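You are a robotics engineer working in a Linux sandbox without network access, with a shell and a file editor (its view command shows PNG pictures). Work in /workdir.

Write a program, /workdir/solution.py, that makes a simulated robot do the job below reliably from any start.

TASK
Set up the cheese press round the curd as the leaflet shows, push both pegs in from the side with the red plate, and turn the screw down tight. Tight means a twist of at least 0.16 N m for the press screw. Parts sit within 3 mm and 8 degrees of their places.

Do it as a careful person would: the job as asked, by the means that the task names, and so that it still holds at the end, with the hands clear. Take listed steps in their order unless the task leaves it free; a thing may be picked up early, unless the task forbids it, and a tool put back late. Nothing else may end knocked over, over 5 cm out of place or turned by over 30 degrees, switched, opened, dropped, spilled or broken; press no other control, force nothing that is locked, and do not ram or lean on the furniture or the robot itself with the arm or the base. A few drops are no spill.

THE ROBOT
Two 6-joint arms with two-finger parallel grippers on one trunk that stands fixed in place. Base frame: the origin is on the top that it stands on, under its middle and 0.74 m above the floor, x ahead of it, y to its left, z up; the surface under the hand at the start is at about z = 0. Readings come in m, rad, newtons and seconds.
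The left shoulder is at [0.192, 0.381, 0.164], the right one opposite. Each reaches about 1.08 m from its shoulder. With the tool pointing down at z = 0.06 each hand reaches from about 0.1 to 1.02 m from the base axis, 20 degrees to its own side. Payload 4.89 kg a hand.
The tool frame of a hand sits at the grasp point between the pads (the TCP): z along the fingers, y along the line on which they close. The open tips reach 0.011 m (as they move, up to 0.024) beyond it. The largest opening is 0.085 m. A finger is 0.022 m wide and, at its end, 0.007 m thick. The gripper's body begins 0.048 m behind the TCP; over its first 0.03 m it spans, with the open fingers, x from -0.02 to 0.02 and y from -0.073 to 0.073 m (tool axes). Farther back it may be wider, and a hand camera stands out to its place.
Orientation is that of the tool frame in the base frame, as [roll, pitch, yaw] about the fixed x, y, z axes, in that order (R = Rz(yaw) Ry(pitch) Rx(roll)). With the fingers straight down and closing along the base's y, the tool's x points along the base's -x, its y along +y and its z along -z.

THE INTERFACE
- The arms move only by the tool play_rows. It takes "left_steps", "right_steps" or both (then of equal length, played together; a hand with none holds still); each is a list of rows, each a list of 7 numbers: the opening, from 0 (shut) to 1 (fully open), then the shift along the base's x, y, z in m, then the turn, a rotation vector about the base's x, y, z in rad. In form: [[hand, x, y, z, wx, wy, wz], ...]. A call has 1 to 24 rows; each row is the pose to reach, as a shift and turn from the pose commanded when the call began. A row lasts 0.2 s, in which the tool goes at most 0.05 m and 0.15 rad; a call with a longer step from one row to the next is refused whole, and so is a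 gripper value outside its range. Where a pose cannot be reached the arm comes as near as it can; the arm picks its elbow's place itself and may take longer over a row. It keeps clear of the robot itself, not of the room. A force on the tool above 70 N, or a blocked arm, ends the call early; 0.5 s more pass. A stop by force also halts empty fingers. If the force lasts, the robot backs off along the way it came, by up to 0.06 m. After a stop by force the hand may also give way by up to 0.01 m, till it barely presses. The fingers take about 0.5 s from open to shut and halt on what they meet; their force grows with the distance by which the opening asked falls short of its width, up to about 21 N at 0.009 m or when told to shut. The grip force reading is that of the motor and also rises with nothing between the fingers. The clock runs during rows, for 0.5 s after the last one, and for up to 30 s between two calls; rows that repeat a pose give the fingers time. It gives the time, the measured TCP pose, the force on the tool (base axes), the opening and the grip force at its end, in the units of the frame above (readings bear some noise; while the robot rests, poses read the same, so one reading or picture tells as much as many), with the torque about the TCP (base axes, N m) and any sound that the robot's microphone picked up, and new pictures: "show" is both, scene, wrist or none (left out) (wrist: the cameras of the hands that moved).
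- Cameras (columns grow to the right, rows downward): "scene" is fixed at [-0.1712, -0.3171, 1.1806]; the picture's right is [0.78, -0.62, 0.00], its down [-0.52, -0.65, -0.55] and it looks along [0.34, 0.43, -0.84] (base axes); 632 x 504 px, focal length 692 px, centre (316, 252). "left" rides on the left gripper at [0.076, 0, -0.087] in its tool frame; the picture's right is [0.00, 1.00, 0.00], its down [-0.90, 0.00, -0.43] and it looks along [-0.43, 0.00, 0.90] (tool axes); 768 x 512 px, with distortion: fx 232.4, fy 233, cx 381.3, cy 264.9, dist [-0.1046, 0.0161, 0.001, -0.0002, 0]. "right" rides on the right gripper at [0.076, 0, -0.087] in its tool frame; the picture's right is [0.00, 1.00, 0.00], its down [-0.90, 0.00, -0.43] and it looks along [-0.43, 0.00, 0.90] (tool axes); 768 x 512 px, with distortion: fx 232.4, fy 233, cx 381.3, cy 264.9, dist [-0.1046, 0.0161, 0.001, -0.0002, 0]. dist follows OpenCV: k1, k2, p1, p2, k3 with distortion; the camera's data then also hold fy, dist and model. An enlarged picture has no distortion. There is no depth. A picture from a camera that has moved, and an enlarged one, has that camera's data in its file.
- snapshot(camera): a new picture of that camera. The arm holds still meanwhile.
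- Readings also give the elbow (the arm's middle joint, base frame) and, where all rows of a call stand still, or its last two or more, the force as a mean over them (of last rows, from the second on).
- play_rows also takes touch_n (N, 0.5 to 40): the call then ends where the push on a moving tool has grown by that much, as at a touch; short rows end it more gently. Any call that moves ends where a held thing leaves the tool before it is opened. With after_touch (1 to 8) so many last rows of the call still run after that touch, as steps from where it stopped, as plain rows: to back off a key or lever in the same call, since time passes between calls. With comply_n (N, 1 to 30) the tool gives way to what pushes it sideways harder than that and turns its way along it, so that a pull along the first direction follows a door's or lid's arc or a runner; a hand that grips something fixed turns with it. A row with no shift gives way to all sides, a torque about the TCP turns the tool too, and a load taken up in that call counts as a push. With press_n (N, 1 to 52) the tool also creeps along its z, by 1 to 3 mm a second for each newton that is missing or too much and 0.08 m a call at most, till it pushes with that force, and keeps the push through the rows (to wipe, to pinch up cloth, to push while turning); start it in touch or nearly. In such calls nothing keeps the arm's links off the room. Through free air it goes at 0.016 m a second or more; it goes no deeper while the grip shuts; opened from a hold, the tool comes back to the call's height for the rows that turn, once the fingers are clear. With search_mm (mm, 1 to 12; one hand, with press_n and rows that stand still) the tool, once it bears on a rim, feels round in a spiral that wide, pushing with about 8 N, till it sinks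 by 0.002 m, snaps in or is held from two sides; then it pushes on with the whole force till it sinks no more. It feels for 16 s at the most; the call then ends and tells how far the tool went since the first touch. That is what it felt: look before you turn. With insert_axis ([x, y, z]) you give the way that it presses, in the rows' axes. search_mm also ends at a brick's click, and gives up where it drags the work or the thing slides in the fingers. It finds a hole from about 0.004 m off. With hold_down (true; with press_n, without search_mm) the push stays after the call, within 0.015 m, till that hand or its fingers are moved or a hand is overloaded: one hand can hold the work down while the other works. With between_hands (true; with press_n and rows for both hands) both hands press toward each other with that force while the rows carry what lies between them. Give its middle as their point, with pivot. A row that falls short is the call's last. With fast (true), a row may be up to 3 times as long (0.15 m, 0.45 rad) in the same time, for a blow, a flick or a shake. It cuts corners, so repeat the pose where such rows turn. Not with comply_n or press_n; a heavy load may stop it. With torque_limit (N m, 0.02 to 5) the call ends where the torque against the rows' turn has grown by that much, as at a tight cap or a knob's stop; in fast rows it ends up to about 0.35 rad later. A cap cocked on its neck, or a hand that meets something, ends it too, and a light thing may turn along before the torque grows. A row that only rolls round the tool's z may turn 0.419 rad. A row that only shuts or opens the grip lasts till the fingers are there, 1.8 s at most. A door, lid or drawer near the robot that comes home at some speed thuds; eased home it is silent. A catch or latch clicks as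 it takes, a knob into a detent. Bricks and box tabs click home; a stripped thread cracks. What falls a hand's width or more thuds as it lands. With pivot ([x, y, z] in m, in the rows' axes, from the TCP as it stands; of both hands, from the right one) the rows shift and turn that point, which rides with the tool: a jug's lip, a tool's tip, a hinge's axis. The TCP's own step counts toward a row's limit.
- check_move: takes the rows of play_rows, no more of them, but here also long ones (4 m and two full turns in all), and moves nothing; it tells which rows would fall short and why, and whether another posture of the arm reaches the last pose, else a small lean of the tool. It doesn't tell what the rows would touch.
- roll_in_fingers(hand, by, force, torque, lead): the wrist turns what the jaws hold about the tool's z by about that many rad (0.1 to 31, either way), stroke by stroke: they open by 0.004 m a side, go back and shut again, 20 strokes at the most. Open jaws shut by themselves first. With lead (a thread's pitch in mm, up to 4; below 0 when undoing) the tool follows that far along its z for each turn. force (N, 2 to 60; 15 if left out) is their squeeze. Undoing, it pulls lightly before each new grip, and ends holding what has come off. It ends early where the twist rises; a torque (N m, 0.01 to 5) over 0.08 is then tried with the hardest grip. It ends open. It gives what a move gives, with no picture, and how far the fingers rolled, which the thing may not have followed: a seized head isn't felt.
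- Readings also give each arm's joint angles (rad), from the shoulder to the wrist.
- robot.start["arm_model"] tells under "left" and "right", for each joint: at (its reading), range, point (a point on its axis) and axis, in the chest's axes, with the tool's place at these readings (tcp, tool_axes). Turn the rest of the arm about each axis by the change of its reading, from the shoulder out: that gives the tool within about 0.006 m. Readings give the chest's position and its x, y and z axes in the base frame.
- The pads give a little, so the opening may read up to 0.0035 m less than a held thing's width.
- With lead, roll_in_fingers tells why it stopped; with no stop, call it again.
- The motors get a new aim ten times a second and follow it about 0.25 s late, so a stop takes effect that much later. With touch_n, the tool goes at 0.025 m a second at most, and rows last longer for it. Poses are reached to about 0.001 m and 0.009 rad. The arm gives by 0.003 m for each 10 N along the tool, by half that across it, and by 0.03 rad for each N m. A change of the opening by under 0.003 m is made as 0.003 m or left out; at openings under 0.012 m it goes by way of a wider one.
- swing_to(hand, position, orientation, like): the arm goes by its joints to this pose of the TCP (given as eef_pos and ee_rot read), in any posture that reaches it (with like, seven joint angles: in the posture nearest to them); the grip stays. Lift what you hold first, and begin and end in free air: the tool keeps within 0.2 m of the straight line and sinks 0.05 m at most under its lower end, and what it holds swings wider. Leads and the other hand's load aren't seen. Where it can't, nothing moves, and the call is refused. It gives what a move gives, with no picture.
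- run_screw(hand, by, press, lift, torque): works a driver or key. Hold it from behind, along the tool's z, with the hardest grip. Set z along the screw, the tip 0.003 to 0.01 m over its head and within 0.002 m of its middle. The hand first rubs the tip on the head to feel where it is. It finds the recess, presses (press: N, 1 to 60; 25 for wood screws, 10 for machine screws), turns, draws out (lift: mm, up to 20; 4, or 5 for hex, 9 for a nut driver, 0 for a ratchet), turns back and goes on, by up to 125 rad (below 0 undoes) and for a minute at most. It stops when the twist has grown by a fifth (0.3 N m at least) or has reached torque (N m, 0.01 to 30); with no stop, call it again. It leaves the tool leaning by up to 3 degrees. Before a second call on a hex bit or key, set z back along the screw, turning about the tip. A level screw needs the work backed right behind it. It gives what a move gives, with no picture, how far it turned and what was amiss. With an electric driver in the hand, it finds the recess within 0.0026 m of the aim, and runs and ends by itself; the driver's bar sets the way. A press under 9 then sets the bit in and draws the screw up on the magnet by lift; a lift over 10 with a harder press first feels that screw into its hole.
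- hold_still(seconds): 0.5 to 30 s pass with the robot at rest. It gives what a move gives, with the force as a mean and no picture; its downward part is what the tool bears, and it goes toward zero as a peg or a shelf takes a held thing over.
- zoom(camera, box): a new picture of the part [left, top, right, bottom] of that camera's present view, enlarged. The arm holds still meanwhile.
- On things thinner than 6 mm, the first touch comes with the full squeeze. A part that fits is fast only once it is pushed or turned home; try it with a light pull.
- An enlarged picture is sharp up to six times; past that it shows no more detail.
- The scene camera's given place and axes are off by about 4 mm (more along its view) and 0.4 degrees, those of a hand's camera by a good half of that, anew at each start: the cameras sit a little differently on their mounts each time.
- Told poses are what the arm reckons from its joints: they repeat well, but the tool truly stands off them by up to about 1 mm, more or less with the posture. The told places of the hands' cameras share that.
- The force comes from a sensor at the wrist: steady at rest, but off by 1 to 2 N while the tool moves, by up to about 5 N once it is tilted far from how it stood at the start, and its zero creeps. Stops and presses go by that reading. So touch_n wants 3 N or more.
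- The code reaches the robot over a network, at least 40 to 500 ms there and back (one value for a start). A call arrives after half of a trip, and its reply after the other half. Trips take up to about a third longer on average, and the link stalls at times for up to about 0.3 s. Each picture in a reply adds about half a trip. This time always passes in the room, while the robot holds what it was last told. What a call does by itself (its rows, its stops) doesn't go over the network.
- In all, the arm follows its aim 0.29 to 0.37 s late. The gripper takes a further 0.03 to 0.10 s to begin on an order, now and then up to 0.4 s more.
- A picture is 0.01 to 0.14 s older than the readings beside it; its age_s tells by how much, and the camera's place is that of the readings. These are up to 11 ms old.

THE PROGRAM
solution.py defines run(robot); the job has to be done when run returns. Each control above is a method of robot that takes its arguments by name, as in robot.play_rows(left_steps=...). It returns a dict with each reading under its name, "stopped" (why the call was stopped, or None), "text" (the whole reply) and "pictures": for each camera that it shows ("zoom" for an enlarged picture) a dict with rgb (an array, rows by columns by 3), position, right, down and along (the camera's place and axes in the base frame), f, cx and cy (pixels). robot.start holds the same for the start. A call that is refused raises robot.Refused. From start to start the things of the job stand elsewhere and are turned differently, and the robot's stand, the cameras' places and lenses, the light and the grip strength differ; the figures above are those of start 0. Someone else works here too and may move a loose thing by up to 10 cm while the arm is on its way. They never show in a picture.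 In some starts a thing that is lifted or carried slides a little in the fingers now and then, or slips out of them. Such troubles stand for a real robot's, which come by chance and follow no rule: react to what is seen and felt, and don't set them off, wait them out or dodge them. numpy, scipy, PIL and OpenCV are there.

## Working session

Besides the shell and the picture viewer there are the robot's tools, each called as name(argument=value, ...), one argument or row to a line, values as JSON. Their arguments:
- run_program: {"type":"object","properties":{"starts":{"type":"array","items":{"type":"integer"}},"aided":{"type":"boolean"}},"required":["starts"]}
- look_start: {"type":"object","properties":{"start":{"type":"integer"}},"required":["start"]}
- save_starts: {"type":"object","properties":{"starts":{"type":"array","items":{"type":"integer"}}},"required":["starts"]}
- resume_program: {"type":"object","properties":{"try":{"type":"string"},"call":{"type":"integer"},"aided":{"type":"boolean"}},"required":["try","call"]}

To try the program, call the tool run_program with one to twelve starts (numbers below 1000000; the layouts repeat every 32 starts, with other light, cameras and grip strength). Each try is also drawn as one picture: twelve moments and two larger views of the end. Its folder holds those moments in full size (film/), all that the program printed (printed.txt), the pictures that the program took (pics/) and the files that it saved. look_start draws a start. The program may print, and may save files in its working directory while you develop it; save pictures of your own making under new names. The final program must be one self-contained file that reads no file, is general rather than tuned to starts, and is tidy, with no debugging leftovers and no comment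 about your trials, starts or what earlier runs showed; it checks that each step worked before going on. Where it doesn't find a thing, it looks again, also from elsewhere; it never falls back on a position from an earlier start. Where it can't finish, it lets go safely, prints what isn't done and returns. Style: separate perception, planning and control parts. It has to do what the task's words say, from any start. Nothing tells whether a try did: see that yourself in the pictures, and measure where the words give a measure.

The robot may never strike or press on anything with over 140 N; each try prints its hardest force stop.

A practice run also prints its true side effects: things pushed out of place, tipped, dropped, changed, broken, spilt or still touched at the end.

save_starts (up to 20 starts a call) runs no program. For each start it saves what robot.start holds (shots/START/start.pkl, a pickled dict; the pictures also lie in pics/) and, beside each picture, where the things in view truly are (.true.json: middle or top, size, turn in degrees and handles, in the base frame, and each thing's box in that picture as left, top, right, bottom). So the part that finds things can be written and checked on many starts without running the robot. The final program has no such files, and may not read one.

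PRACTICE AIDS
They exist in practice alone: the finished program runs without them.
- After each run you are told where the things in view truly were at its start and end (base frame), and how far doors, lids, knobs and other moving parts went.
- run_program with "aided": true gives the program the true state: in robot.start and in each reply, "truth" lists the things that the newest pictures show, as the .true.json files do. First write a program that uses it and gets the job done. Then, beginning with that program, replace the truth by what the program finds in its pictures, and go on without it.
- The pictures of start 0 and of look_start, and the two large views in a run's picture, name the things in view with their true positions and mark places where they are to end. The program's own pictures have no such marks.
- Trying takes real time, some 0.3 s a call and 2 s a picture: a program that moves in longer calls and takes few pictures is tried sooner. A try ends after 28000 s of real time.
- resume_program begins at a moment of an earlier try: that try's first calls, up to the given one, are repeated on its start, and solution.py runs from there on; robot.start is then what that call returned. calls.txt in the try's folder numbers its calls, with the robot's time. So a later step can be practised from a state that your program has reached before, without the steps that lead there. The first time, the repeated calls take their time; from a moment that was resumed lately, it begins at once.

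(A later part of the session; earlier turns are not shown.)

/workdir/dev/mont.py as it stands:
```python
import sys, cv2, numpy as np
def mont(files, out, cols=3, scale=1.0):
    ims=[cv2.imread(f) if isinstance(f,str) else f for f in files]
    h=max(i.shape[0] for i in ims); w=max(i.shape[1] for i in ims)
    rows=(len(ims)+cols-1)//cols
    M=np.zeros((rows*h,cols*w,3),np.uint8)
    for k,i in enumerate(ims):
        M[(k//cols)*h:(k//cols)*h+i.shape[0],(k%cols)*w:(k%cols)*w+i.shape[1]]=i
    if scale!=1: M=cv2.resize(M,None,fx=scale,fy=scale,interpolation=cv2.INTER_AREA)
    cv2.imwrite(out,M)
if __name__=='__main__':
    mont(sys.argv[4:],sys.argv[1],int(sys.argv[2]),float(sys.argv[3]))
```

```bash
cd /workdir && cp /tmp/final_v2.py solution.py && python dev/mont.py /tmp/m.png 4 0.45 $(for n in 207 208 210 211 219 222 224 231 235 238 240 243; do ls runs/055_start205/pics/${n}_zoom.png; done); cat runs/055_start205/pics/219_zoom.json; echo; ls runs/056_start205/*.pkl; grep -n "follower" runs/056_start205/log.txt | cut -c1-220 | head -30
```

```text
{"position": [0.3003, 0.0607, 0.2498], "right": [-0.705, 0.7092, -0.0009], "down": [0.6402, 0.6368, 0.4296], "along": [0.3053, 0.3023, -0.903], "f": 838.2, "cx": 396.6, "cy": 284.4, "age_s": 0.036}
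runs/056_start205/ck0076.pkl
runs/056_start205/ck0099.pkl
runs/056_start205/ck0125.pkl
runs/056_start205/ck0152.pkl
runs/056_start205/ck0185.pkl
runs/056_start205/ck0211.pkl
runs/056_start205/ck0238.pkl
runs/056_start205/ck0261.pkl
runs/056_start205/ck0285.pkl
runs/056_start205/ck0310.pkl
runs/056_start205/ck0336.pkl
runs/056_start205/ck0344.pkl
runs/056_start205/ck0372.pkl
runs/056_start205/ck0403.pkl
runs/056_start205/ck0426.pkl
runs/056_start205/ck0435.pkl
runs/056_start205/ck0535.pkl
runs/056_start205/looks.pkl
4:[46 86s c56] |     found | peg 0.91 [ 0.64 -0.21] | peg 0.90 [0.16 0.03] | curd 0.86 [0.58 0.46] | post 0.80 [ 0.28 -0.11] | post 0.80 [ 0.18 -0.07] | follower 0.77 [0.18 0.15] | screw 0.77 [0.47 0.13] | block 0.73 [ 0
87:[185 425s c143] == follower follower left cost 0.98 g0.00 w22/40 tilt 0 side 0 at [0.18  0.15  0.016] park -1.0
88:[188 432s c143]     refit follower 0.92 v1 d[ 0.2 -0.2 -0.5] r1 e[ 0.4  0.1 -1.2]
89:[190 434s c143]     refit follower 0.88 v1 d[ 0.1  0.2 -0. ] r0 e[ 0.5  0.2 -1.3]
92:[196 444s c144]     held follower 0.79 d[0.  0.1 0.1] r[  2. -15.   0.] e[ 1.3 -0.4 -0.5]
93:[200 448s c144]     held follower 0.76 d[-0.   0.1  0.3] r[ 4. -8.  0.] e[ 0.4 -0.2 -0.7]
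97:[204 456s c150]     held follower 0.77 d[-0.   0.1  0.4] r[ 3. -1.  0.] e[ 0.2 -0.5 -0.7]
102:[207 466s c153]   pushed follower [-2.5  0.4  3.1]
103:[211 471s c154]     refit follower 0.83 v1 d[-0.1  0.1  1.5] r3 e[ 0.3 -0.1 -1. ]
104:[211 471s c154]   seat follower True [-1.   0.3  1.9]
114:[228 505s c163]     refit follower 0.65 v2 d[-0.4 -0.3 -0. ] r0 e[ 0.1 -0.3 -0.2]
118:[232 512s c167]     refit follower 0.59 v2 d[-0.1  0.  -0. ] r0 e[ 0.1 -0.4 -0.3]
```

View /tmp/m.png

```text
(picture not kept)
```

```bash
cd /workdir && cat src/34_finder.py
```

```text
# ======================================================================================
# Perception: finding things on the table
# ======================================================================================

Sighting = namedtuple("Sighting", "kind T score support", defaults=(0.0, 0.0))

# A sighting with a score over SURE needs no second thought; one under DOUBTFUL is not believed.
SURE, DOUBTFUL = 0.75, 0.5


def silhouette(view, sighting, grow=2):
    """A mask of the pixels that a thing covers, grown a little."""
    mask = np.zeros(view.size[::-1], np.float32)
    for solid in BODIES[sighting.kind].solids:
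        pixels = view.project(apply(sighting.T, solid.hull))
        pixels = np.round(pixels[pixels[:, 0] > -1e4]).astype(np.int32)
        if solid.colour and len(pixels):
            cv2.fillConvexPoly(mask, cv2.convexHull(pixels), 1)
    return cv2.dilate(mask, np.ones((2 * grow + 1, 2 * grow + 1)))


def unexplained(view, known):
    """A mask of the pixels that show neither the robot nor a known thing in its own colours."""
    mask = view.unscreened.copy()
    for sighting in known:
        covered = silhouette(view, sighting) > 0
        colours = {solid.colour for solid in BODIES[sighting.kind].solids if solid.colour}
        mask[covered] *= 0 if "paper" in colours else 1 - np.max([likeness(view.tints[covered], c) for c in colours], 0)
    return mask


class Layers:
    """Level slices of the space over a part of the table, coloured as the unmasked parts of views show them."""

    def __init__(self, views, masks, low, high, cell=3 * MM):
        self.views, self.masks, self.low, self.cell = views, masks, np.asarray(low, float), cell
        self.shape = tuple(np.round((high - self.low) / cell).astype(int))
        self.forget()

    def forget(self):
        """Drops the coloured slices made so far, which take much memory."""
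        self.pictures, self.sheets = {None: self.masks}, {}

    def summed(self, pictures, z):
        """One picture for each view, laid on the level z and added up."""
        cells = np.array([[0, self.cell, self.low[0]], [self.cell, 0, self.low[1]], [0, 0, z], [0, 0, 1]])
        return sum(cv2.warpPerspective(picture, view.lens @ inverse(view.pose)[:3] @ cells, self.shape[::-1],
                                       flags=cv2.INTER_LINEAR | cv2.WARP_INVERSE_MAP)
                   for view, picture in zip(self.views, pictures))

    def sheet(self, colour, level):
        """For each cell of a level: the share of the views that show this colour there (None: their number)."""
        if colour not in self.pictures:
            self.pictures[colour] = [mask * likeness(view.tints, colour) for view, mask in zip(self.views, self.masks)]
        if (colour, level) not in self.sheets:
            total = self.summed(self.pictures[colour], level * self.cell)
            self.sheets[colour, level] = (total / (self.sheet(None, level) + 0.2) if colour else total).astype(np.float16)
        return self.sheets[colour, level]

    @cached_property
    def table(self):
        """A mask of the cells well within the table: the floor beyond its edges has the colour of the kit's wood."""
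        bare = np.argwhere(ndimage.binary_opening(self.sheet("table", 0) > 0.5, np.ones((4, 4))))
        mask = np.zeros(self.shape, np.uint8)
        if len(bare):
            cv2.fillConvexPoly(mask, cv2.convexHull(bare[:, ::-1].astype(np.int32)), 1)
        return ndimage.binary_erosion(mask, iterations=round(0.015 / self.cell), border_value=1)

    def match(self, template, cells, yaw):
        """How well a template fits with its middle over each of the cells."""
        points, colours, weights = template
        steps = np.round(apply(turn(Z, yaw), points) / self.cell).astype(int)
        score = np.zeros(len(cells[0]), np.float32)
        for (i, j, level), colour, weight in zip(steps, colours, weights):
            flat = (cells[0] + i) * self.shape[1] + cells[1] + j
            score += np.float32(weight) * self.sheet(colour, level).take(flat, mode="clip")
        return score


def template_of(kind, rest):
    """Points that should show the thing's colours (weights over 0) and points beside it that should not."""
    points, normals, colours = (a[skin_of(kind)[2].astype(bool)] for a in skin_of(kind))
    reach = np.clip(BODIES[kind].radius / 8, 6 * MM, 0.02)
    points, normals = apply(rest, points), normals @ rest[:3, :3].T
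    inside, beside = points - MM * normals, points + reach * unit(normals * [1, 1, 0])
    clear = cKDTree(points[:, :2]).query(beside[:, :2])[0] > 0.7 * reach
    groups = [(inside, np.flatnonzero(normals[:, 2] > -0.45), 1.0), (beside, np.flatnonzero(clear), -0.7)]
    rng = np.random.default_rng(0)
    groups = [(p, rng.permutation(chosen)[:60], weight) for p, chosen, weight in groups]
    return (np.vstack([p[chosen] for p, chosen, _ in groups]), np.concatenate([colours[chosen] for _, chosen, _ in groups]),
            np.concatenate([np.full(len(chosen), weight / max(len(chosen), 1)) for _, chosen, weight in groups]))


def candidates(layers, kind, rest, count):
    """Rough sightings: the poses of this way of resting that go best with the colours."""
    body, template = BODIES[kind], template_of(kind, rest)
    points, colours, weights = template
    k = np.argmin(np.hypot(points[:, 0], points[:, 1]) + (weights < 0) + (colours != Counter(colours).most_common(1)[0][0]))
    spread_by = int(np.hypot(*points[k, :2]) / layers.cell) + 1
    likely = ndimage.maximum_filter(layers.sheet(colours[k], round(points[k, 2] / layers.cell)) > 0.4, 2 * spread_by + 3)
    stride = max(1, int(body.radius / 0.06))
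    cells = tuple(stride * c for c in np.nonzero((likely & layers.table)[::stride, ::stride]))
    if not len(cells[0]):
        return []
    upright = abs(rest[2, 2]) > 0.99
    span = 2 * np.pi / (FOLDS.get(kind, np.inf) if upright else 1)
    width = np.hypot(points[:, 0], points[:, 1]).max()
    yaws = np.linspace(0, span, max(1, int(span * width / (2.2 * stride * layers.cell))), endpoint=False)
    scores = np.array([layers.match(template, cells, yaw) for yaw in yaws])
    places = np.column_stack(cells) * layers.cell + layers.low
    found = []
    while len(found) < count and scores.max() > 0.3:
        a, c = np.unravel_index(np.argmax(scores), scores.shape)
        found.append(Sighting(kind, shift(*places[c], 0) @ turn(Z, yaws[a]) @ rest, scores[a, c]))
        alike = np.abs(wrap(yaws - yaws[a])) < (4 if upright and kind != "rest" else 2.2)
        scores[np.ix_(alike, np.linalg.norm(places - places[c], axis=1) < 0.7 * width + 0.01)] = 0
    return found


def resting_guess(kind, T, spread=0.01, give=1.0):
    """A guess that a thing is about here and rests as it does now; `give` loosens its height and lean."""
    if not leans(kind, T):
        T = levelled(kind, T)
    if abs(lowest_point(kind, T)) < 3 * MM:
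        T = shift(-lowest_point(kind, T) * Z) @ T
    body, axis = BODIES[kind], T[:3, 2]
    middle = apply(T, body.middle)
    if abs(axis[2]) > 0.9:
        spin = 1e-4 if kind not in FOLDS and kind != "screw" else 0.2
        lean = 1e-5 if kind == "base" else 0.004 * give
        return Guess(body, T, [spread, spread, 0.7 * MM * give, lean, lean, spin], shift(*middle[:2], lowest_point(kind, T)))
    roll = 0.3 if kind == "screw" else 0.004 * give
    return Guess(body, T, [0.7 * MM * give, spread, spread, 0.2, 0.008 * give, roll], frame(middle, axis, Z))


def nearest_views(views, kind, T, scenery, count=5):
    """The views that show a thing best."""
    points = apply(T, skin_of(kind)[0][::len(skin_of(kind)[0]) // 12])

    def merit(view):
        pixels = view.project(points)
        shown = view.shows(pixels, 5) & (np.linalg.norm(points - view.eye, axis=1) < 0.8)
        shown[shown] = view.unscreened[tuple(pixels[shown].astype(int).T[::-1])] > 0
        shown[shown] = ~hidden(points[shown], view.eye, scenery)
        return shown.mean() ** 2 * view.lens[0, 0] / np.linalg.norm(view.eye - points.mean(0)) * (shown.mean() > 0.3)

    merits = np.array([merit(view) for view in views])
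    return [views[i] for i in np.argsort(-merits)[:count] if merits[i] > 0]


def judge(kind, guess, views, scenery, spans):
    """Fits a guess to the views; the score tells how well the thing's edges and colours then agree."""
    if not views:
        return Sighting(kind, guess.T)
    fit_edges([guess], views, scenery, spans)
    return Sighting(kind, guess.T, guess.support * colour_match(kind, guess.T, views, scenery) ** 0.5, guess.support)


def settle(kind, T, views, scenery, spread=0.01, give=1.0):
    """Fits a resting thing to the views, from a pose that is off by about `spread`."""
    spans = (7 * MM, 3 * MM, 1.5 * MM) if spread > 5 * MM else (2 * spread + MM, 2 * MM, MM)
    return judge(kind, resting_guess(kind, T, spread, give), views, scenery, spans)


def best_of(sightings):
    return max(sightings, key=lambda sighting: sighting.score)


def unless_bettered(sighting, others, margin=0.02):
    """A sighting, or the best of the others if that is clearly better."""
    return best_of([sighting] + [other for other in others if other.score > sighting.score + margin])


def track(kind, T, views, scenery, spread, give=1.0):
    """Fits a resting thing that most likely is still where it was."""
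    stayed = judge(kind, resting_guess(kind, T, spread, give), views, scenery, (1.5 * MM, MM))
    return unless_bettered(stayed, [settle(kind, T, views, scenery, spread, give)])


def fit_held(kind, poses, tool, gap, views, scenery):
    """Fits a held part from the poses it has had, first that in which it was taken; it may have slid or swung since."""
    pads = tool @ shift(0, 0, 0.01)
    doubt = np.array([2 * MM, 0.5 * MM, MM, 0.008, 0.04, 0.02])
    squeeze = tool @ np.diag([1, max((gap + PAD_GIVE) / CURD_WIDTH, 0.8) if kind == "curd" else 1, 1, 1]) @ inverse(tool)

    def fit(start, loose=1.0, spans=(4 * MM, 2 * MM, MM)):
        sighting = judge(kind, Guess(BODIES[kind], squeeze @ start, loose * doubt, pads), views, scenery, spans)
        P = inverse(squeeze) @ sighting.T
        return sighting._replace(T=frame(P[:3, 3], P[:3, 2], P[:3, 0]))

    def merit(sighting):
        """A screw that has swung by a turn or two of its thread looks much the same, so that takes clear evidence."""
        return sighting.score - 15 * min(distance(sighting.T, poses[0]), 6 * MM) * (kind == "screw")

    found = [fit(T) for T in poses]
    if kind == "screw":
        found += [fit(T @ tipped(degrees, Z), spans=spans) for T in poses for degrees in (0, 15, 30, 45)
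                  for spans in ((1.5 * MM, MM), (3 * MM, 1.5 * MM, MM))]
    best = max(found, key=merit)
    if best.score < SURE:
        slides = [shift(MM * np.array(v)) for v in ((0, 0, 0), (0, 0, 6), (0, 0, 13), (7, 0, 0), (-7, 0, 0))]
        swings = [turn(Y, angle) for angle in (0.07, -0.07, 0.16, -0.16, 0.3, -0.3)]
        others = [best_of(fit(pads @ slip @ inverse(pads) @ T, 3.0, (7 * MM, 3 * MM)) for slip in slides + swings) for T in poses]
        best = unless_bettered(best, [fit(other.T) for other in others], 0.05)
    return best


def polish(sighting, views, scenery):
    """The best fit among a sighting and the poses that look much like it, propped-up ones included."""
    kind, best = sighting.kind, sighting
    views = nearest_views(views, kind, sighting.T, scenery)
    turns = {"post": (90, 45, 135) if sighting.T[2, 2] > 0.9 else (90,), "screw": (20, 40)}.get(kind, ())
    for degrees in turns:
        T = sighting.T @ tipped(degrees, Z)
        best = best_of([best, settle(kind, T, views, scenery)])
    propped = settle(kind, best.T, views, scenery, give=12)
    if propped.score > best.score + 0.06 and lowest_point(kind, propped.T) > -3 * MM:
        best = propped
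    return best


def red_plate_seen(T, views, scenery):
    """In how many views the base's red plate shows where this pose has it; a part of it counts in proportion."""
    plate = apply(T, list(itertools.product(np.linspace(-0.035, 0.035, 8), [-0.0686], [0.011, 0.018, 0.025])))
    red = 0.0
    for view in views:
        pixels = view.project(plate)
        shown = view.shows(pixels) & (unit(plate - view.eye) @ T[:3, 1] > 0.1)
        shown[shown] = ~hidden(plate[shown], view.eye, scenery + view.screens)
        columns, rows = np.round(pixels[shown]).astype(int).T
        red += likeness(view.tints[rows, columns], "red").sum() / len(plate)
    return red


def overlap(a, b):
    """How much two sighted things would stand in each other, from 0 to 1."""
    def share(p, q):
        points = apply(inverse(q.T) @ p.T, skin_of(p.kind)[0] - MM * skin_of(p.kind)[1])
        return np.mean(BODIES[q.kind].depth(points, MM) < 0)

    return max(share(a, b), share(b, a))


def find_things(views, wanted, known, low, high, least, propped=None):
    """Looks for things of the wanted kinds within a rectangle: flat on the table, or else in poses that `propped` accepts."""
    missing, found, fitted = Counter(wanted), [], []
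    layers = Layers(views, [unexplained(view, known) for view in views], low, high)
    scenery = [(BODIES[sighting.kind], sighting.T) for sighting in known]
    for kind, count in missing.items():
        rough = [sighting for rest in (perches_of(kind) if propped else rests_of(kind))
                 for sighting in candidates(layers, kind, rest, count + 1)]
        rough = (s for s in sorted(rough, key=lambda s: -s.score) if not any(overlap(s, other) > 0.3 for other in known))
        for _, T, *_ in itertools.islice(rough, 16):
            fitted.append(settle(kind, T, nearest_views(views, kind, T, scenery, 4), scenery, give=30 if propped else 1))
        layers.forget()
    for sighting in sorted(fitted, key=lambda sighting: -sighting.score):
        if missing[sighting.kind] and sighting.score > least - 0.2 and all(overlap(sighting, o) < 0.1 for o in known + found):
            sighting = polish(sighting, views, scenery + [(BODIES[other.kind], other.T) for other in found])
            if sighting.score > least and (not propped or propped(sighting)):
                found.append(sighting)
                missing[sighting.kind] -= 1
    return found


def map_table(views, known, low, high, cell):
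    """Where the table ends on the left, and over each cell the height of whatever unknown thing stands there."""
    masks = [view.unscreened * np.maximum(likeness(view.tints, "table"),
                                          1 - np.max([silhouette(view, sighting, 3) for sighting in known], 0)) for view in views]
    layers = Layers(views, masks, low, high, cell)
    seen, bare = layers.sheet(None, 0) > 0.9, layers.sheet("table", 0) > 0.5
    edge = np.flatnonzero(bare.sum(0) > 0.3 * seen.sum(0) + 10).max()
    heights = np.zeros(layers.shape)
    for level in range(1, int(0.28 / cell)):
        count, table = layers.sheet(None, level).astype(float), layers.sheet("table", level)
        filled = table * (count + 0.2) < np.maximum(0.5, 0.12 * count)
        if level == 1:
            standing = ndimage.binary_opening(filled & (count > 1.5), np.ones((2, 2)))
            standing[:, edge - 2:] = standing[:int((-0.05 - low[0]) / cell)] = False
            near = ndimage.binary_dilation(standing, iterations=2)
        standing &= filled
        heights[standing | (near & filled & (count > 2.5) & (level * cell < 0.09))] = (level + 0.5) * cell
    return low[1] + edge * cell, heights + 0.005 * (heights > 0)
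```

```bash
cd /workdir && python dev/mont.py /tmp/m.png 4 0.45 $(for n in 247 249 253 257 259 261 266 269; do ls runs/055_start205/pics/${n}_zoom.png; done); for n in 235 238 240 243 247 249 253 257; do cat runs/055_start205/pics/${n}_zoom.json; echo; done; cat dev/offline.py; sed -n 1,94p src/60_arm.py
```

```text
{"position": [0.0001, 0.1823, 0.4334], "right": [0.3984, 0.9086, 0.125], "down": [0.5892, -0.358, 0.7243], "along": [0.7029, -0.2149, -0.6781], "f": 427.5, "cx": 357.2, "cy": 511.7, "age_s": 0.036}
{"position": [0.1793, 0.1495, 0.4809], "right": [0.9787, -0.2053, 0.0008], "down": [-0.1946, -0.9264, 0.3225], "along": [-0.0654, -0.3158, -0.9466], "f": 384.6, "cx": 376.6, "cy": 441.2, "age_s": 0.033}
{"position": [0.3572, 0.1068, 0.4342], "right": [0.86, -0.1767, -0.4786], "down": [-0.0473, -0.9617, 0.27], "along": [-0.508, -0.2096, -0.8355], "f": 390.6, "cx": 315.7, "cy": 429.1, "age_s": 0.038}
{"position": [0.1461, -0.0112, 0.4427], "right": [0.9773, -0.2119, -0.0019], "down": [-0.2107, -0.9708, -0.1146], "along": [0.0224, 0.1124, -0.9934], "f": 438.8, "cx": 390.4, "cy": 401.4, "age_s": 0.039}
{"position": [0.3427, 0.225, 0.3279], "right": [-0.8086, -0.3454, 0.4763], "down": [-0.241, 0.933, 0.2674], "along": [-0.5367, 0.1014, -0.8376], "f": 415.9, "cx": 461.3, "cy": 421.4, "age_s": 0.036}
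{"position": [0.1791, 0.1465, 0.3735], "right": [-0.9825, 0.1864, 0.0004], "down": [0.1765, 0.9298, 0.3229], "along": [0.0598, 0.3173, -0.9464], "f": 376.0, "cx": 380.9, "cy": 435.7, "age_s": 0.05}
{"position": [0.0107, 0.079, 0.3274], "right": [-0.8036, -0.3593, -0.4744], "down": [-0.5201, 0.8114, 0.2665], "along": [0.2891, 0.461, -0.839], "f": 394.3, "cx": 350.3, "cy": 463.2, "age_s": 0.043}
{"position": [0.173, 0.161, 0.3739], "right": [-0.6312, 0.7746, -0.0396], "down": [0.7286, 0.6097, 0.3122], "along": [0.266, 0.1681, -0.9492], "f": 504.2, "cx": 408.6, "cy": 468.9, "age_s": 0.038}
import sys,pickle,collections,time,types,os; sys.path.insert(0,'/workdir/dev')
from load import load; load(globals())
exec(open('/workdir/dev/devkit.py').read())
from mont import mont
from truth import truth as truth_of
class FakeRobot:
    class Refused(Exception): pass
    def __init__(self,s): self.start=pickle.load(open(f'/workdir/shots/{s}/start.pkl','rb'))
    def zoom(self,camera,box): return dict(pictures=dict(zoom=dict(rgb=self.start['pictures'][camera]['rgb'],f=194.6,cx=381.15,cy=265.4)))
def rig_of(s):
    rig=Rig(FakeRobot(s)); S=rig.scene
    if os.path.exists(f'/workdir/viz/found{s}.pkl'):
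        for kind,T,sc in pickle.load(open(f'/workdir/viz/found{s}.pkl','rb'))[0]:
            next(t for t in S.parts+S.bystanders if t.kind==kind and t.T is None).T=T
    fill_from_truth(S,truth_of(s)); return rig
# ======================================================================================
# Control: the arms
# ======================================================================================


class Trouble(Exception):
    """A step did not go as planned; `where` is the spot that wants a new look."""

    def __init__(self, what, where=None):
        super().__init__(what)
        self.where = where


class OutOfReach(Trouble):
    """The robot would not take an arm where it was asked to go."""


class Slipped(Trouble):
    """A part has left the hand."""


class Unfinished(Exception):
    """The job can't be brought to its end."""


class Arm:
    """One arm with its gripper and camera. `aim` is the pose that its last command leads to."""

    # Angles of the first joint that take the arm out of the other one's way, the best first.
    PARKING = (-1.0, -1.3, -0.7, -0.4, -0.1, 0.2, 0.6)
    PARKING_FAR_OUT = (-2.15, -1.9, -1.6, -1.3, 0.3, 0.6)

    def __init__(self, rig, name):
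        self.rig, self.name = rig, name
        self.kinematics = Kinematics(rig.state["arm_model"][name], rig.state["chest position"])
        self.camera = Camera(rig.state["pictures"][name])
        self.aim, self.opening = self.tool, FULL_GAP
        self.load, self.first_hold, self.first_gap = None, None, None
        self.planned_parking, self.missed = None, []

    def reading(self, what):
        return np.array(self.rig.state[f"{self.name}_{what}"], float)

    @property
    def tool(self):
        return pose(Rotation.from_euler("xyz", self.reading("ee_rot")).as_matrix(), self.reading("eef_pos"))

    @property
    def joints(self):
        limits = self.kinematics.limits
        return np.clip(self.reading("joint angles")[Kinematics.JOINTS], limits[:, 0] + 1e-3, limits[:, 1] - 1e-3)

    @property
    def gap(self):
        return float(self.reading("finger_gap"))

    @property
    def empty(self):
        """Whether the fingers have shut on nothing or, left ajar for a soft thing, press on nothing."""
        return self.gap < 2 * MM or self.reading("grasp_force") < 0.45

    @property
    def load_astray(self):
        """Whether the fingers have shut further on their load, which must then have slid a long way in them."""
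        return self.first_gap - self.gap > (8 if self.load.thing.kind == "screw" else 3) * MM

    @property
    def other(self):
        return next(arm for arm in self.rig.arms if arm is not self)

    def capsules(self, q=None):
        """The links and the hand's bulk as capsules."""
        q = self.joints if q is None else q
        T = self.kinematics.forward(q)
        hand = [((0, 0, -0.15), (0, 0, -0.1), 0.043), ((0, -0.045, -0.07), (0, 0.045, -0.07), 0.03),
                ((0, -0.04, -0.01), (0, 0.04, -0.01), 0.03), ((-0.04, 0, -0.1), (0.085, 0, -0.1), 0.028)]
        rods = arm_capsules(self.kinematics, q) + [(apply(T, a), apply(T, b), r) for a, b, r in hand]
        return [Capsule(*rod, OTHER_BERTH) for rod in rods]

    def mover(self, gap, load, ignore=()):
        """This arm in the scene, with the other one where it stands or is about to be parked."""
        return Mover(self.rig.scene, self.kinematics, gap, load, ignore, self.other.capsules(self.other.planned_parking))

    def play(self, poses, **options):
        """One call through these poses; gives why it stopped, or None."""
        rows = [[min(max(self.opening / FULL_GAP, 0.0), 1.0), *(T[:3, 3] - self.aim[:3, 3]), *rotvec_between(self.aim, T)]
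                for T in poses]
        settles = len(poses) > 1 and poses[-1] is poses[-2] and distance(self.aim, poses[-1]) > 1.5 * MM
        stopped = self.rig.call("play_rows", **{f"{self.name}_steps": np.array(rows).tolist()}, **options)["stopped"]
        if not stopped and not close_to(self.tool, poses[-1], 0.012, 0.1):
            stopped = "fell short"
        self.aim = self.tool if stopped else blend(poses[-1], self.tool, 0.6 * settles)
        return stopped
```

View /tmp/m.png

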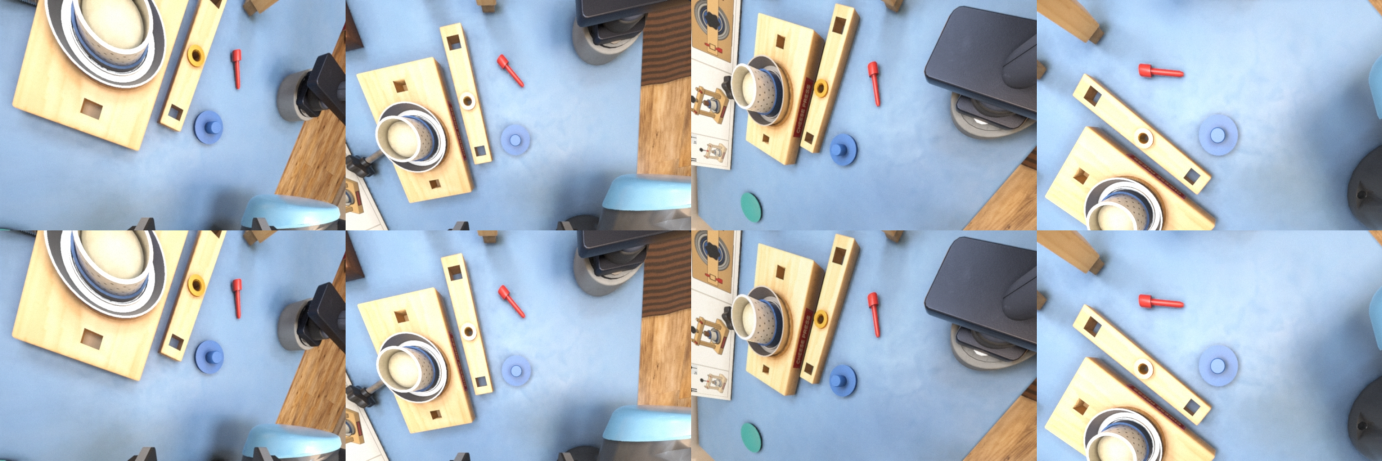

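```bash
cd /workdir && sed -n 200,269p src/60_arm.py; sed -n 1,110p src/30_camera.py; cat src/55_places.py
```

```text
        for pan, (far, high) in itertools.product(pans, ((0.33, 0.42), (0.2, 0.45))):
            q = self.kinematics.from_polar(np.array([[pan, far, high, 0, 0, 0]]))[0]
            if mover.room(q)[0] > SCANT and mover.route(self.joints, q, (SCANT,), thorough=False) is not None:
                return q
        return None

    def can_face(self, spot):
        x, y, _ = (spot - self.kinematics.base) * self.kinematics.mirror
        return self.raised_at([np.arctan2(y, x) - 0.2]) is not None

    def parking(self, pans=PARKING):
        """The best posture out of the way that this arm can get to."""
        q = self.raised_at(pans)
        return self.joints if q is None else q

    def park(self, q=None):
        """Makes way for the other arm; tells whether it could."""
        q = self.parking() if q is None else q
        return np.abs(q - self.joints).max() < 0.03 or self.travel(self.kinematics.forward(q))

    def view(self, picture):
        screens = [(capsule, np.eye(4)) for capsule in self.rig.scene.stand]
        for arm in self.rig.arms:
            capsules = arm.capsules()
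            screens += [(capsule, np.eye(4)) for capsule in (capsules[:4] if arm is self else capsules[:8] + capsules[10:])]
            screens.append((gripper_body(round(arm.gap / MM)), arm.tool))
        return View(picture, self.camera, self.tool @ CAMERA_MOUNT, {arm.name: arm.tool for arm in self.rig.arms}, screens)

    def look(self, points=None, margin=0.008):
        """A view from the hand's camera: enlarged round the points, or else of all that lies clear of the fingers."""
        if points is not None:
            points = np.vstack([points + s * margin * axis for axis in np.eye(3) for s in (-1, 1)])
            points = apply(inverse(self.tool @ CAMERA_MOUNT), points)
        picture = self.rig.robot.zoom(camera=self.name, box=self.camera.box_round(points))["pictures"]["zoom"]
        if points is None:
            self.camera.learn_table(picture["rgb"])
        return self.view(picture)


class Rig:
    """The robot: its latest readings, both arms and the scene before it."""

    def __init__(self, robot):
        self.robot, self.state = robot, dict(robot.start)
        self.arms = [Arm(self, name) for name in ("left", "right")]
        self.scene = Scene([arm.kinematics.base for arm in self.arms])

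    @property
    def ready_arms(self):
        """The arms whose cameras are calibrated, if there are any."""
        return [arm for arm in self.arms if arm.camera.calibrated] or self.arms

    def call(self, control, **arguments):
        try:
            reply = getattr(self.robot, control)(**arguments)
        except self.robot.Refused as refusal:
            raise Trouble(f"a move was refused: {refusal}") from refusal
        self.state.update(reply)
        return reply

    @contextmanager
    def arms_parked(self, pans):
        """Within this, each arm is planned as if the other one had made way."""
        for arm, q in [(arm, arm.parking(pans)) for arm in self.arms]:
            arm.planned_parking = q
        try:
            yield
        finally:
            for arm in self.arms:
                arm.planned_parking = None
# ======================================================================================
# Perception: pictures, and fitting the models' edges to them
# ======================================================================================


# Ranges of warmth, greenness and brightness, as logarithms relative to the table's colour.
COLOURS = {"table": ((-0.14, 0.17), (-0.05, 0.05), (-1.0, 0.6)), "blue": ((-2, -0.14), (-0.12, 0.06), (-3, 1)),
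           "green": ((-2, 0.1), (0.12, 1), (-2, 1)), "red": ((0.3, 3), (-1, -0.13), (-2, 1)),
           "wood": ((0.42, 1.3), (0.005, 0.17), (-1.0, 1)), "brass": ((0.35, 3), (0.0, 0.5), (-1.4, 1)),
           "brown": ((0.48, 1.4), (-0.12, -0.005), (-1.6, 0.1)), "cream": ((0.36, 0.72), (0.0, 0.09), (-0.6, 1)),
           "white": ((0.17, 0.5), (-0.04, 0.03), (-0.9, 1)), "paper": ((0.2, 0.7), (-0.04, 0.07), (-0.3, 1)),
           "steel": ((0.15, 0.62), (-0.045, 0.035), (-2, 1)), "black": ((-0.1, 0.58), (-0.08, 0.05), (-3, -0.55))}
COLOUR_SOFTNESS = (0.1, 0.025, 0.2)


def tints_of(rgb):
    r, g, b = np.moveaxis(np.log(np.asarray(rgb, np.float32) + 10), -1, 0)
    return np.stack([r - b, g - (r + b) / 2, (r + g + b) / 3], -1)


def likeness(tints, colour):
    """How well tints go with a colour, from 0 to 1."""
    (low, high), soft = np.float32(COLOURS[colour]).T, np.float32(COLOUR_SOFTNESS)
    a, b, c = np.moveaxis(np.clip(np.minimum(tints - low, high - tints) / soft + 0.5, 0, 1), -1, 0)
    return a * b * c


class Camera:
    """A hand's camera: its lens, how it truly sits on its mount, and the tint in which it shows the table."""

    def __init__(self, picture):
        self.size = np.array(picture["rgb"].shape[1::-1])
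        self.lens = np.array([[picture["f"], 0, picture["cx"]], [0, picture.get("fy", picture["f"]), picture["cy"]], [0, 0, 1]])
        self.distortion = np.array(picture.get("dist", np.zeros(5)), float)
        self.correction, self.calibrated = np.eye(4), False
        self.doubt = np.array([2.5 * MM] * 3 + [0.004] * 3)
        self.samples = []
        self.learn_table(picture["rgb"])

    def box_round(self, points):
        """The part of the plain picture to enlarge: round points in the mount's frame, or all that the fingers leave."""
        low, high = self.size * [0.125, 0], self.size * [0.875, 0.75]
        if points is not None:
            points = np.maximum(apply(inverse(self.correction), points), [-np.inf, -np.inf, 0.01])
            pixels = cv2.projectPoints(points, np.zeros(3), np.zeros(3), self.lens, self.distortion)[0][:, 0]
            low, high = np.clip([pixels.min(0), pixels.max(0)], 0, self.size)
        half = self.size * np.clip(((high - low) / self.size).max(), 1 / 6, 1) / 2
        middle = np.clip((low + high) / 2, half, self.size - half)
        return [int(round(v)) for v in (*(middle - half), *(middle + half))]

    def learn_table(self, rgb):
        tints = tints_of(rgb[::6, ::6]).reshape(-1, 3)
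        self.samples.append(tints[(tints[:, 0] < -0.1) & (tints[:, 2] > 4.2)])

    def table_tint(self, tints):
        """The table's tint in one picture, whose exposure is its own."""
        table = np.median(np.vstack(self.samples), 0)
        tints = tints[::4, ::4].reshape(-1, 3)
        alike = (np.abs(tints - table) < (0.08, 0.03, 0.8)).all(1)
        return np.float32([*table[:2], np.percentile(tints[alike, 2], 60) if alike.mean() > 0.03 else table[2]])


class View:
    """One undistorted picture with its camera, the tools' poses and the robot's shapes at that moment."""

    def __init__(self, picture, camera, told, tools, screens):
        self.rgb = np.ascontiguousarray(picture["rgb"], np.uint8)
        self.camera, self.told, self.tools, self.screens = camera, told, tools, screens
        self.lens = np.array([[picture["f"], 0, picture["cx"] - 0.5], [0, picture["f"], picture["cy"] - 0.5], [0, 0, 1]])
        self.size = np.array(self.rgb.shape[1::-1])

    @property
    def pose(self):
        return self.told @ self.camera.correction

    @property
    def eye(self):
        return self.pose[:3, 3]

    @cached_property
    def tints(self):
        tints = tints_of(cv2.GaussianBlur(self.rgb, (0, 0), 0.8))
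        return tints - self.camera.table_tint(tints)

    @cached_property
    def unscreened(self):
        """A mask of the pixels that show no part of the robot."""
        columns, rows = np.meshgrid(*[np.arange(3.5, n, 8) for n in self.size])
        rays = unit(np.stack([columns, rows, 1 + 0 * rows], -1).reshape(-1, 3) @ (self.pose[:3, :3] @ np.linalg.inv(self.lens)).T)
        far = np.minimum(self.eye[2] / np.maximum(-rays[:, 2], 1e-3), 0.85)[:, None]
        robot = hidden(self.eye + far * rays, self.eye, self.screens) | hidden(self.eye + 0.16 * rays, self.eye, self.screens)
        robot = cv2.dilate(robot.reshape(rows.shape).astype(np.float32), np.ones((3, 3)))
        return 1 - cv2.resize(robot, tuple(self.size), interpolation=cv2.INTER_LINEAR).round()

    def project(self, points):
        """Pixel positions of points; far outside the picture for those behind the camera."""
        p = apply(inverse(self.pose), points) @ self.lens.T
        return np.where(p[..., 2:] > 0.01, p[..., :2] / np.maximum(p[..., 2:], 0.01), -1e4)

    def shows(self, pixels, border=2):
        return np.all((pixels >= border) & (pixels <= self.size - 1 - border), -1)

    def colours_at(self, pixels, blur):
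        """Colours at rows of pixel positions, in the picture smoothed by `blur` pixels."""
        low = np.maximum(pixels.min((0, 1)) - 3 * blur - 2, 0).astype(int)
        high = (pixels.max((0, 1)) + 3 * blur + 3).astype(int)
        part = cv2.GaussianBlur(self.rgb[low[1]:high[1], low[0]:high[0]].astype(np.float32), (0, 0), blur)
        return cv2.remap(part, (pixels - low).astype(np.float32), None, cv2.INTER_LINEAR, borderMode=cv2.BORDER_REPLICATE)


# ======================================================================================
# Planning: where the parts belong
# ======================================================================================

Place = namedtuple("Place", "T way entry side")
Place.__doc__ = "A part's goal pose, and the way it moves into it and from how far; `side` is None for a spot on the table."

Fit = namedtuple("Fit", "entry play inside slack across pushes")
Fit.__doc__ = """How a part goes in, in millimetres: its travel, the room for opening the fingers, how far short of home it is
well inside its seat, and how far short and to the side it may seem to sit in the end; then the pushes to try, in newtons."""

FITS = {"dish": Fit(10, 3.7, 2, 2, 1.6, (4,)), "drainer": Fit(10, 1.7, 2, 2, 2.5, (4, 7)),
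        "curd": Fit(18, 4, 3, 3, 1.6, ()), "hoop": Fit(41, 4, 9.5, 2, 2.5, (4, 7)),
        "follower": Fit(21, 4, 10.5, 2.5, 2.5, (4,)), "block": Fit(17, 4, 6.5, 2.5, 2.5, (4, 7)),
        "post": Fit(29, 8, 14.4, 2, 3.5, (4, 9, 16)), "beam": Fit(53, 6, 25, 2, 3.5, (4, 8, 14)),
        "peg": Fit(42, 4, 22, 22, 3.5, (5,)), "screw": Fit(50, 4, 24, 24, 4, (4, 8))}

# For each part on the press's axis: the part that centres it, and its height over that part in millimetres.
STACK = {"dish": ("base", 36), "drainer": ("dish", 3.8), "curd": ("drainer", 5), "hoop": ("drainer", 5),
         "follower": ("hoop", 36), "block": ("follower", 21.3), "screw": ("beam", -16.3)}

# So much of a part's play is used to bring it nearer to the base's axis, lest small offsets add up in the stack.
INWARD = 0.5 * MM


def supports_of(scene, kind, side):
    """The parts besides the base that settle where a part has to go."""
    if kind == "peg":
        return [scene.fitted("post", side), scene.fitted("beam")]
    return [] if kind in ("dish", "post", "beam") else [scene.fitted(STACK[kind][0])]


def place_of(scene, kind, side=0):
    """Where a part belongs in the press as it stands."""
    base, supports, way = scene.base.T, supports_of(scene, kind, side), -Z
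    if kind == "post":
        T = base @ shift(side * POST_SPAN, 0, BASE_TOP - POST_FOOT)
    elif kind == "beam":
        T = base @ shift((BASE_TOP - POST_FOOT + POST_SHOULDER) * Z)
    elif kind == "peg":
        post, beam = supports
        hole, way = apply(post.T, POST_HOLE * Z), unit(beam.T[:3, 1] * [1, 1, 0])
        to_beam_side = (apply(beam.T, [side * POST_SPAN, -BEAM_SIDE, 0]) - hole) @ way
        T = frame(hole + (to_beam_side + PEG_SHAFT) * way, -way, base[:3, 0])
    else:
        centre = apply(supports[0].T if supports else base, STACK[kind][1] * MM * Z)
        inward = (base[:3, 3] - centre) * [1, 1, 0] * (kind != "screw")
        T = frame(centre + inward * min(0.5, INWARD / (np.linalg.norm(inward) + 1e-9)), Z, base[:3, 0])
    return Place(T, way, FITS[kind].entry * MM, side)


def turned_like(place, kind, T):
    """A place in which the part is turned as much like the pose T as its symmetry allows."""
    P = max(place.T @ symmetries(kind), key=lambda P: np.sum(P[:3, :3] * T[:3, :3]))
    return place._replace(T=P if kind in FOLDS else frame(P[:3, 3], P[:3, 2], T[:3, 0]))


def open_places(scene, kind):
    return [place_of(scene, kind, side) for side in ((-1, 1) if KIT.count(kind) > 1 else (0,)) if not scene.fitted(kind, side)]


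def next_kind(scene):
    """The kind of part that the leaflet calls for next, or None once all are in."""
    return next((kind for kind in KIT[1:] if not all(part.fitted for part in scene.of_kind(kind))), None)


def misfit(kind, T, place):
    """How a part at the pose T stands off a place: short of home along the way in, across that way, and in angle."""
    middle = BODIES[kind].middle
    offset = apply(place.T, middle) - apply(T, middle)
    short = offset @ place.way
    axes = (2, 0) if kind in FOLDS else (2,)
    angle = max(angle_between(T[:3, a] * (np.sign(T[:3, a] @ place.T[:3, a]) if a == 0 or kind in REVERSIBLE else 1),
                              place.T[:3, a]) for a in axes)
    return short, np.linalg.norm(offset - short * place.way), angle


def seat(scene, part):
    """Books a part as fitted if it sits in one of its open places; tells whether it does."""
    kind = part.kind
    for place in open_places(scene, kind):
        short, across, angle = misfit(kind, part.T, place)
        if (-(0.014 if kind == "screw" else 6 * MM) < short < (FITS[kind].slack + 0.5) * MM
                and across < FITS[kind].across * MM and angle < np.radians(6)):
            if kind not in ("peg", "screw"):
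                aside = (part.middle - apply(place.T, part.body.middle)) * [1, 1, 0]
                part.T = shift(aside * (kind in STACK)) @ place.T
            part.fitted, part.side = True, place.side
            return True
    return False


def landings(scene, kind, place):
    """Poses in which a part may come to rest when it slips out over its place: more or less in, askew, or toppled."""
    middle, lean = apply(place.T, BODIES[kind].middle), 0.012 / BODIES[kind].radius
    sides = [apply(turn(Z, k * np.pi / 3), X) for k in range(6)]
    askew = [shift(far * side) @ turn_about(middle, tilt * np.cross(side, Z)) @ place.T
             for side, far, tilt in itertools.product(sides, (0.006, 0.014), (-lean, 0, lean))]
    toppled = [shift(*(middle + aside)[:2], middle[2] - 0.02) @ turn(Z, yaw) @ rest
               for rest in (rests_of(kind)[1:] if kind in STACK else ())
               for aside in [0 * X] + [0.02 * side for side in sides]
               for yaw in np.arange(6 if abs(rest[2, 2]) < 0.99 else 1) * 1.1]
    part_way = [shift(-back * place.way) @ place.T for back in np.arange(0, place.entry, 0.008)]
    return part_way if kind == "peg" else part_way + [scene.lowered(kind, T) for T in askew + toppled]


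def table_poses(kind):
    """The poses in which a part may be let go on the table; from a tilted one, follower and beam sink upright."""
    rests = rests_of(kind)
    if kind in ("follower", "beam"):
        return [rests[0], set_down(kind, tipped(42)), rests[1]]
    return rests[1:2] if kind in ("peg", "screw") else rests


def table_places(scene, thing, near):
    """Places on the bare table where a thing could be set down, the roomiest and nearest first."""
    spots = np.array(list(itertools.product(np.arange(0.1, 0.52, 0.02), np.arange(-0.5, scene.left_edge - 0.08, 0.02), [0.01])))
    room = np.min([scene.distance(spots, 0.25, [thing])] + [capsule.depth(spots) - 0.03 for capsule in scene.stand], 0)
    merit = np.minimum(room, thing.body.radius + 0.06) - 0.1 * np.linalg.norm(spots - near * [1, 1, 0], axis=1)
    merit -= np.maximum(0.29 - np.min([np.linalg.norm((spots - base)[:, :2], axis=1) for base in scene.bases], 0), 0)
    for _ in range(6):
        spot = spots[np.argmax(merit)]
        merit[np.linalg.norm(spots - spot, axis=1) < 0.09] = -1
        for rest in table_poses(thing.kind):
            for yaw in np.arange(1 if abs(rest[2, 2]) > 0.99 and thing.kind not in FOLDS else 8) * 3 * np.pi / 4:
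                T = shift(*spot[:2], 0) @ turn(Z, yaw) @ rest
                if scene.distance(apply(T, skin_of(thing.kind)[0][::5]), 0.03, [thing]).min() > 0.015:
                    yield Place(T, -Z, 0.008, None)
```

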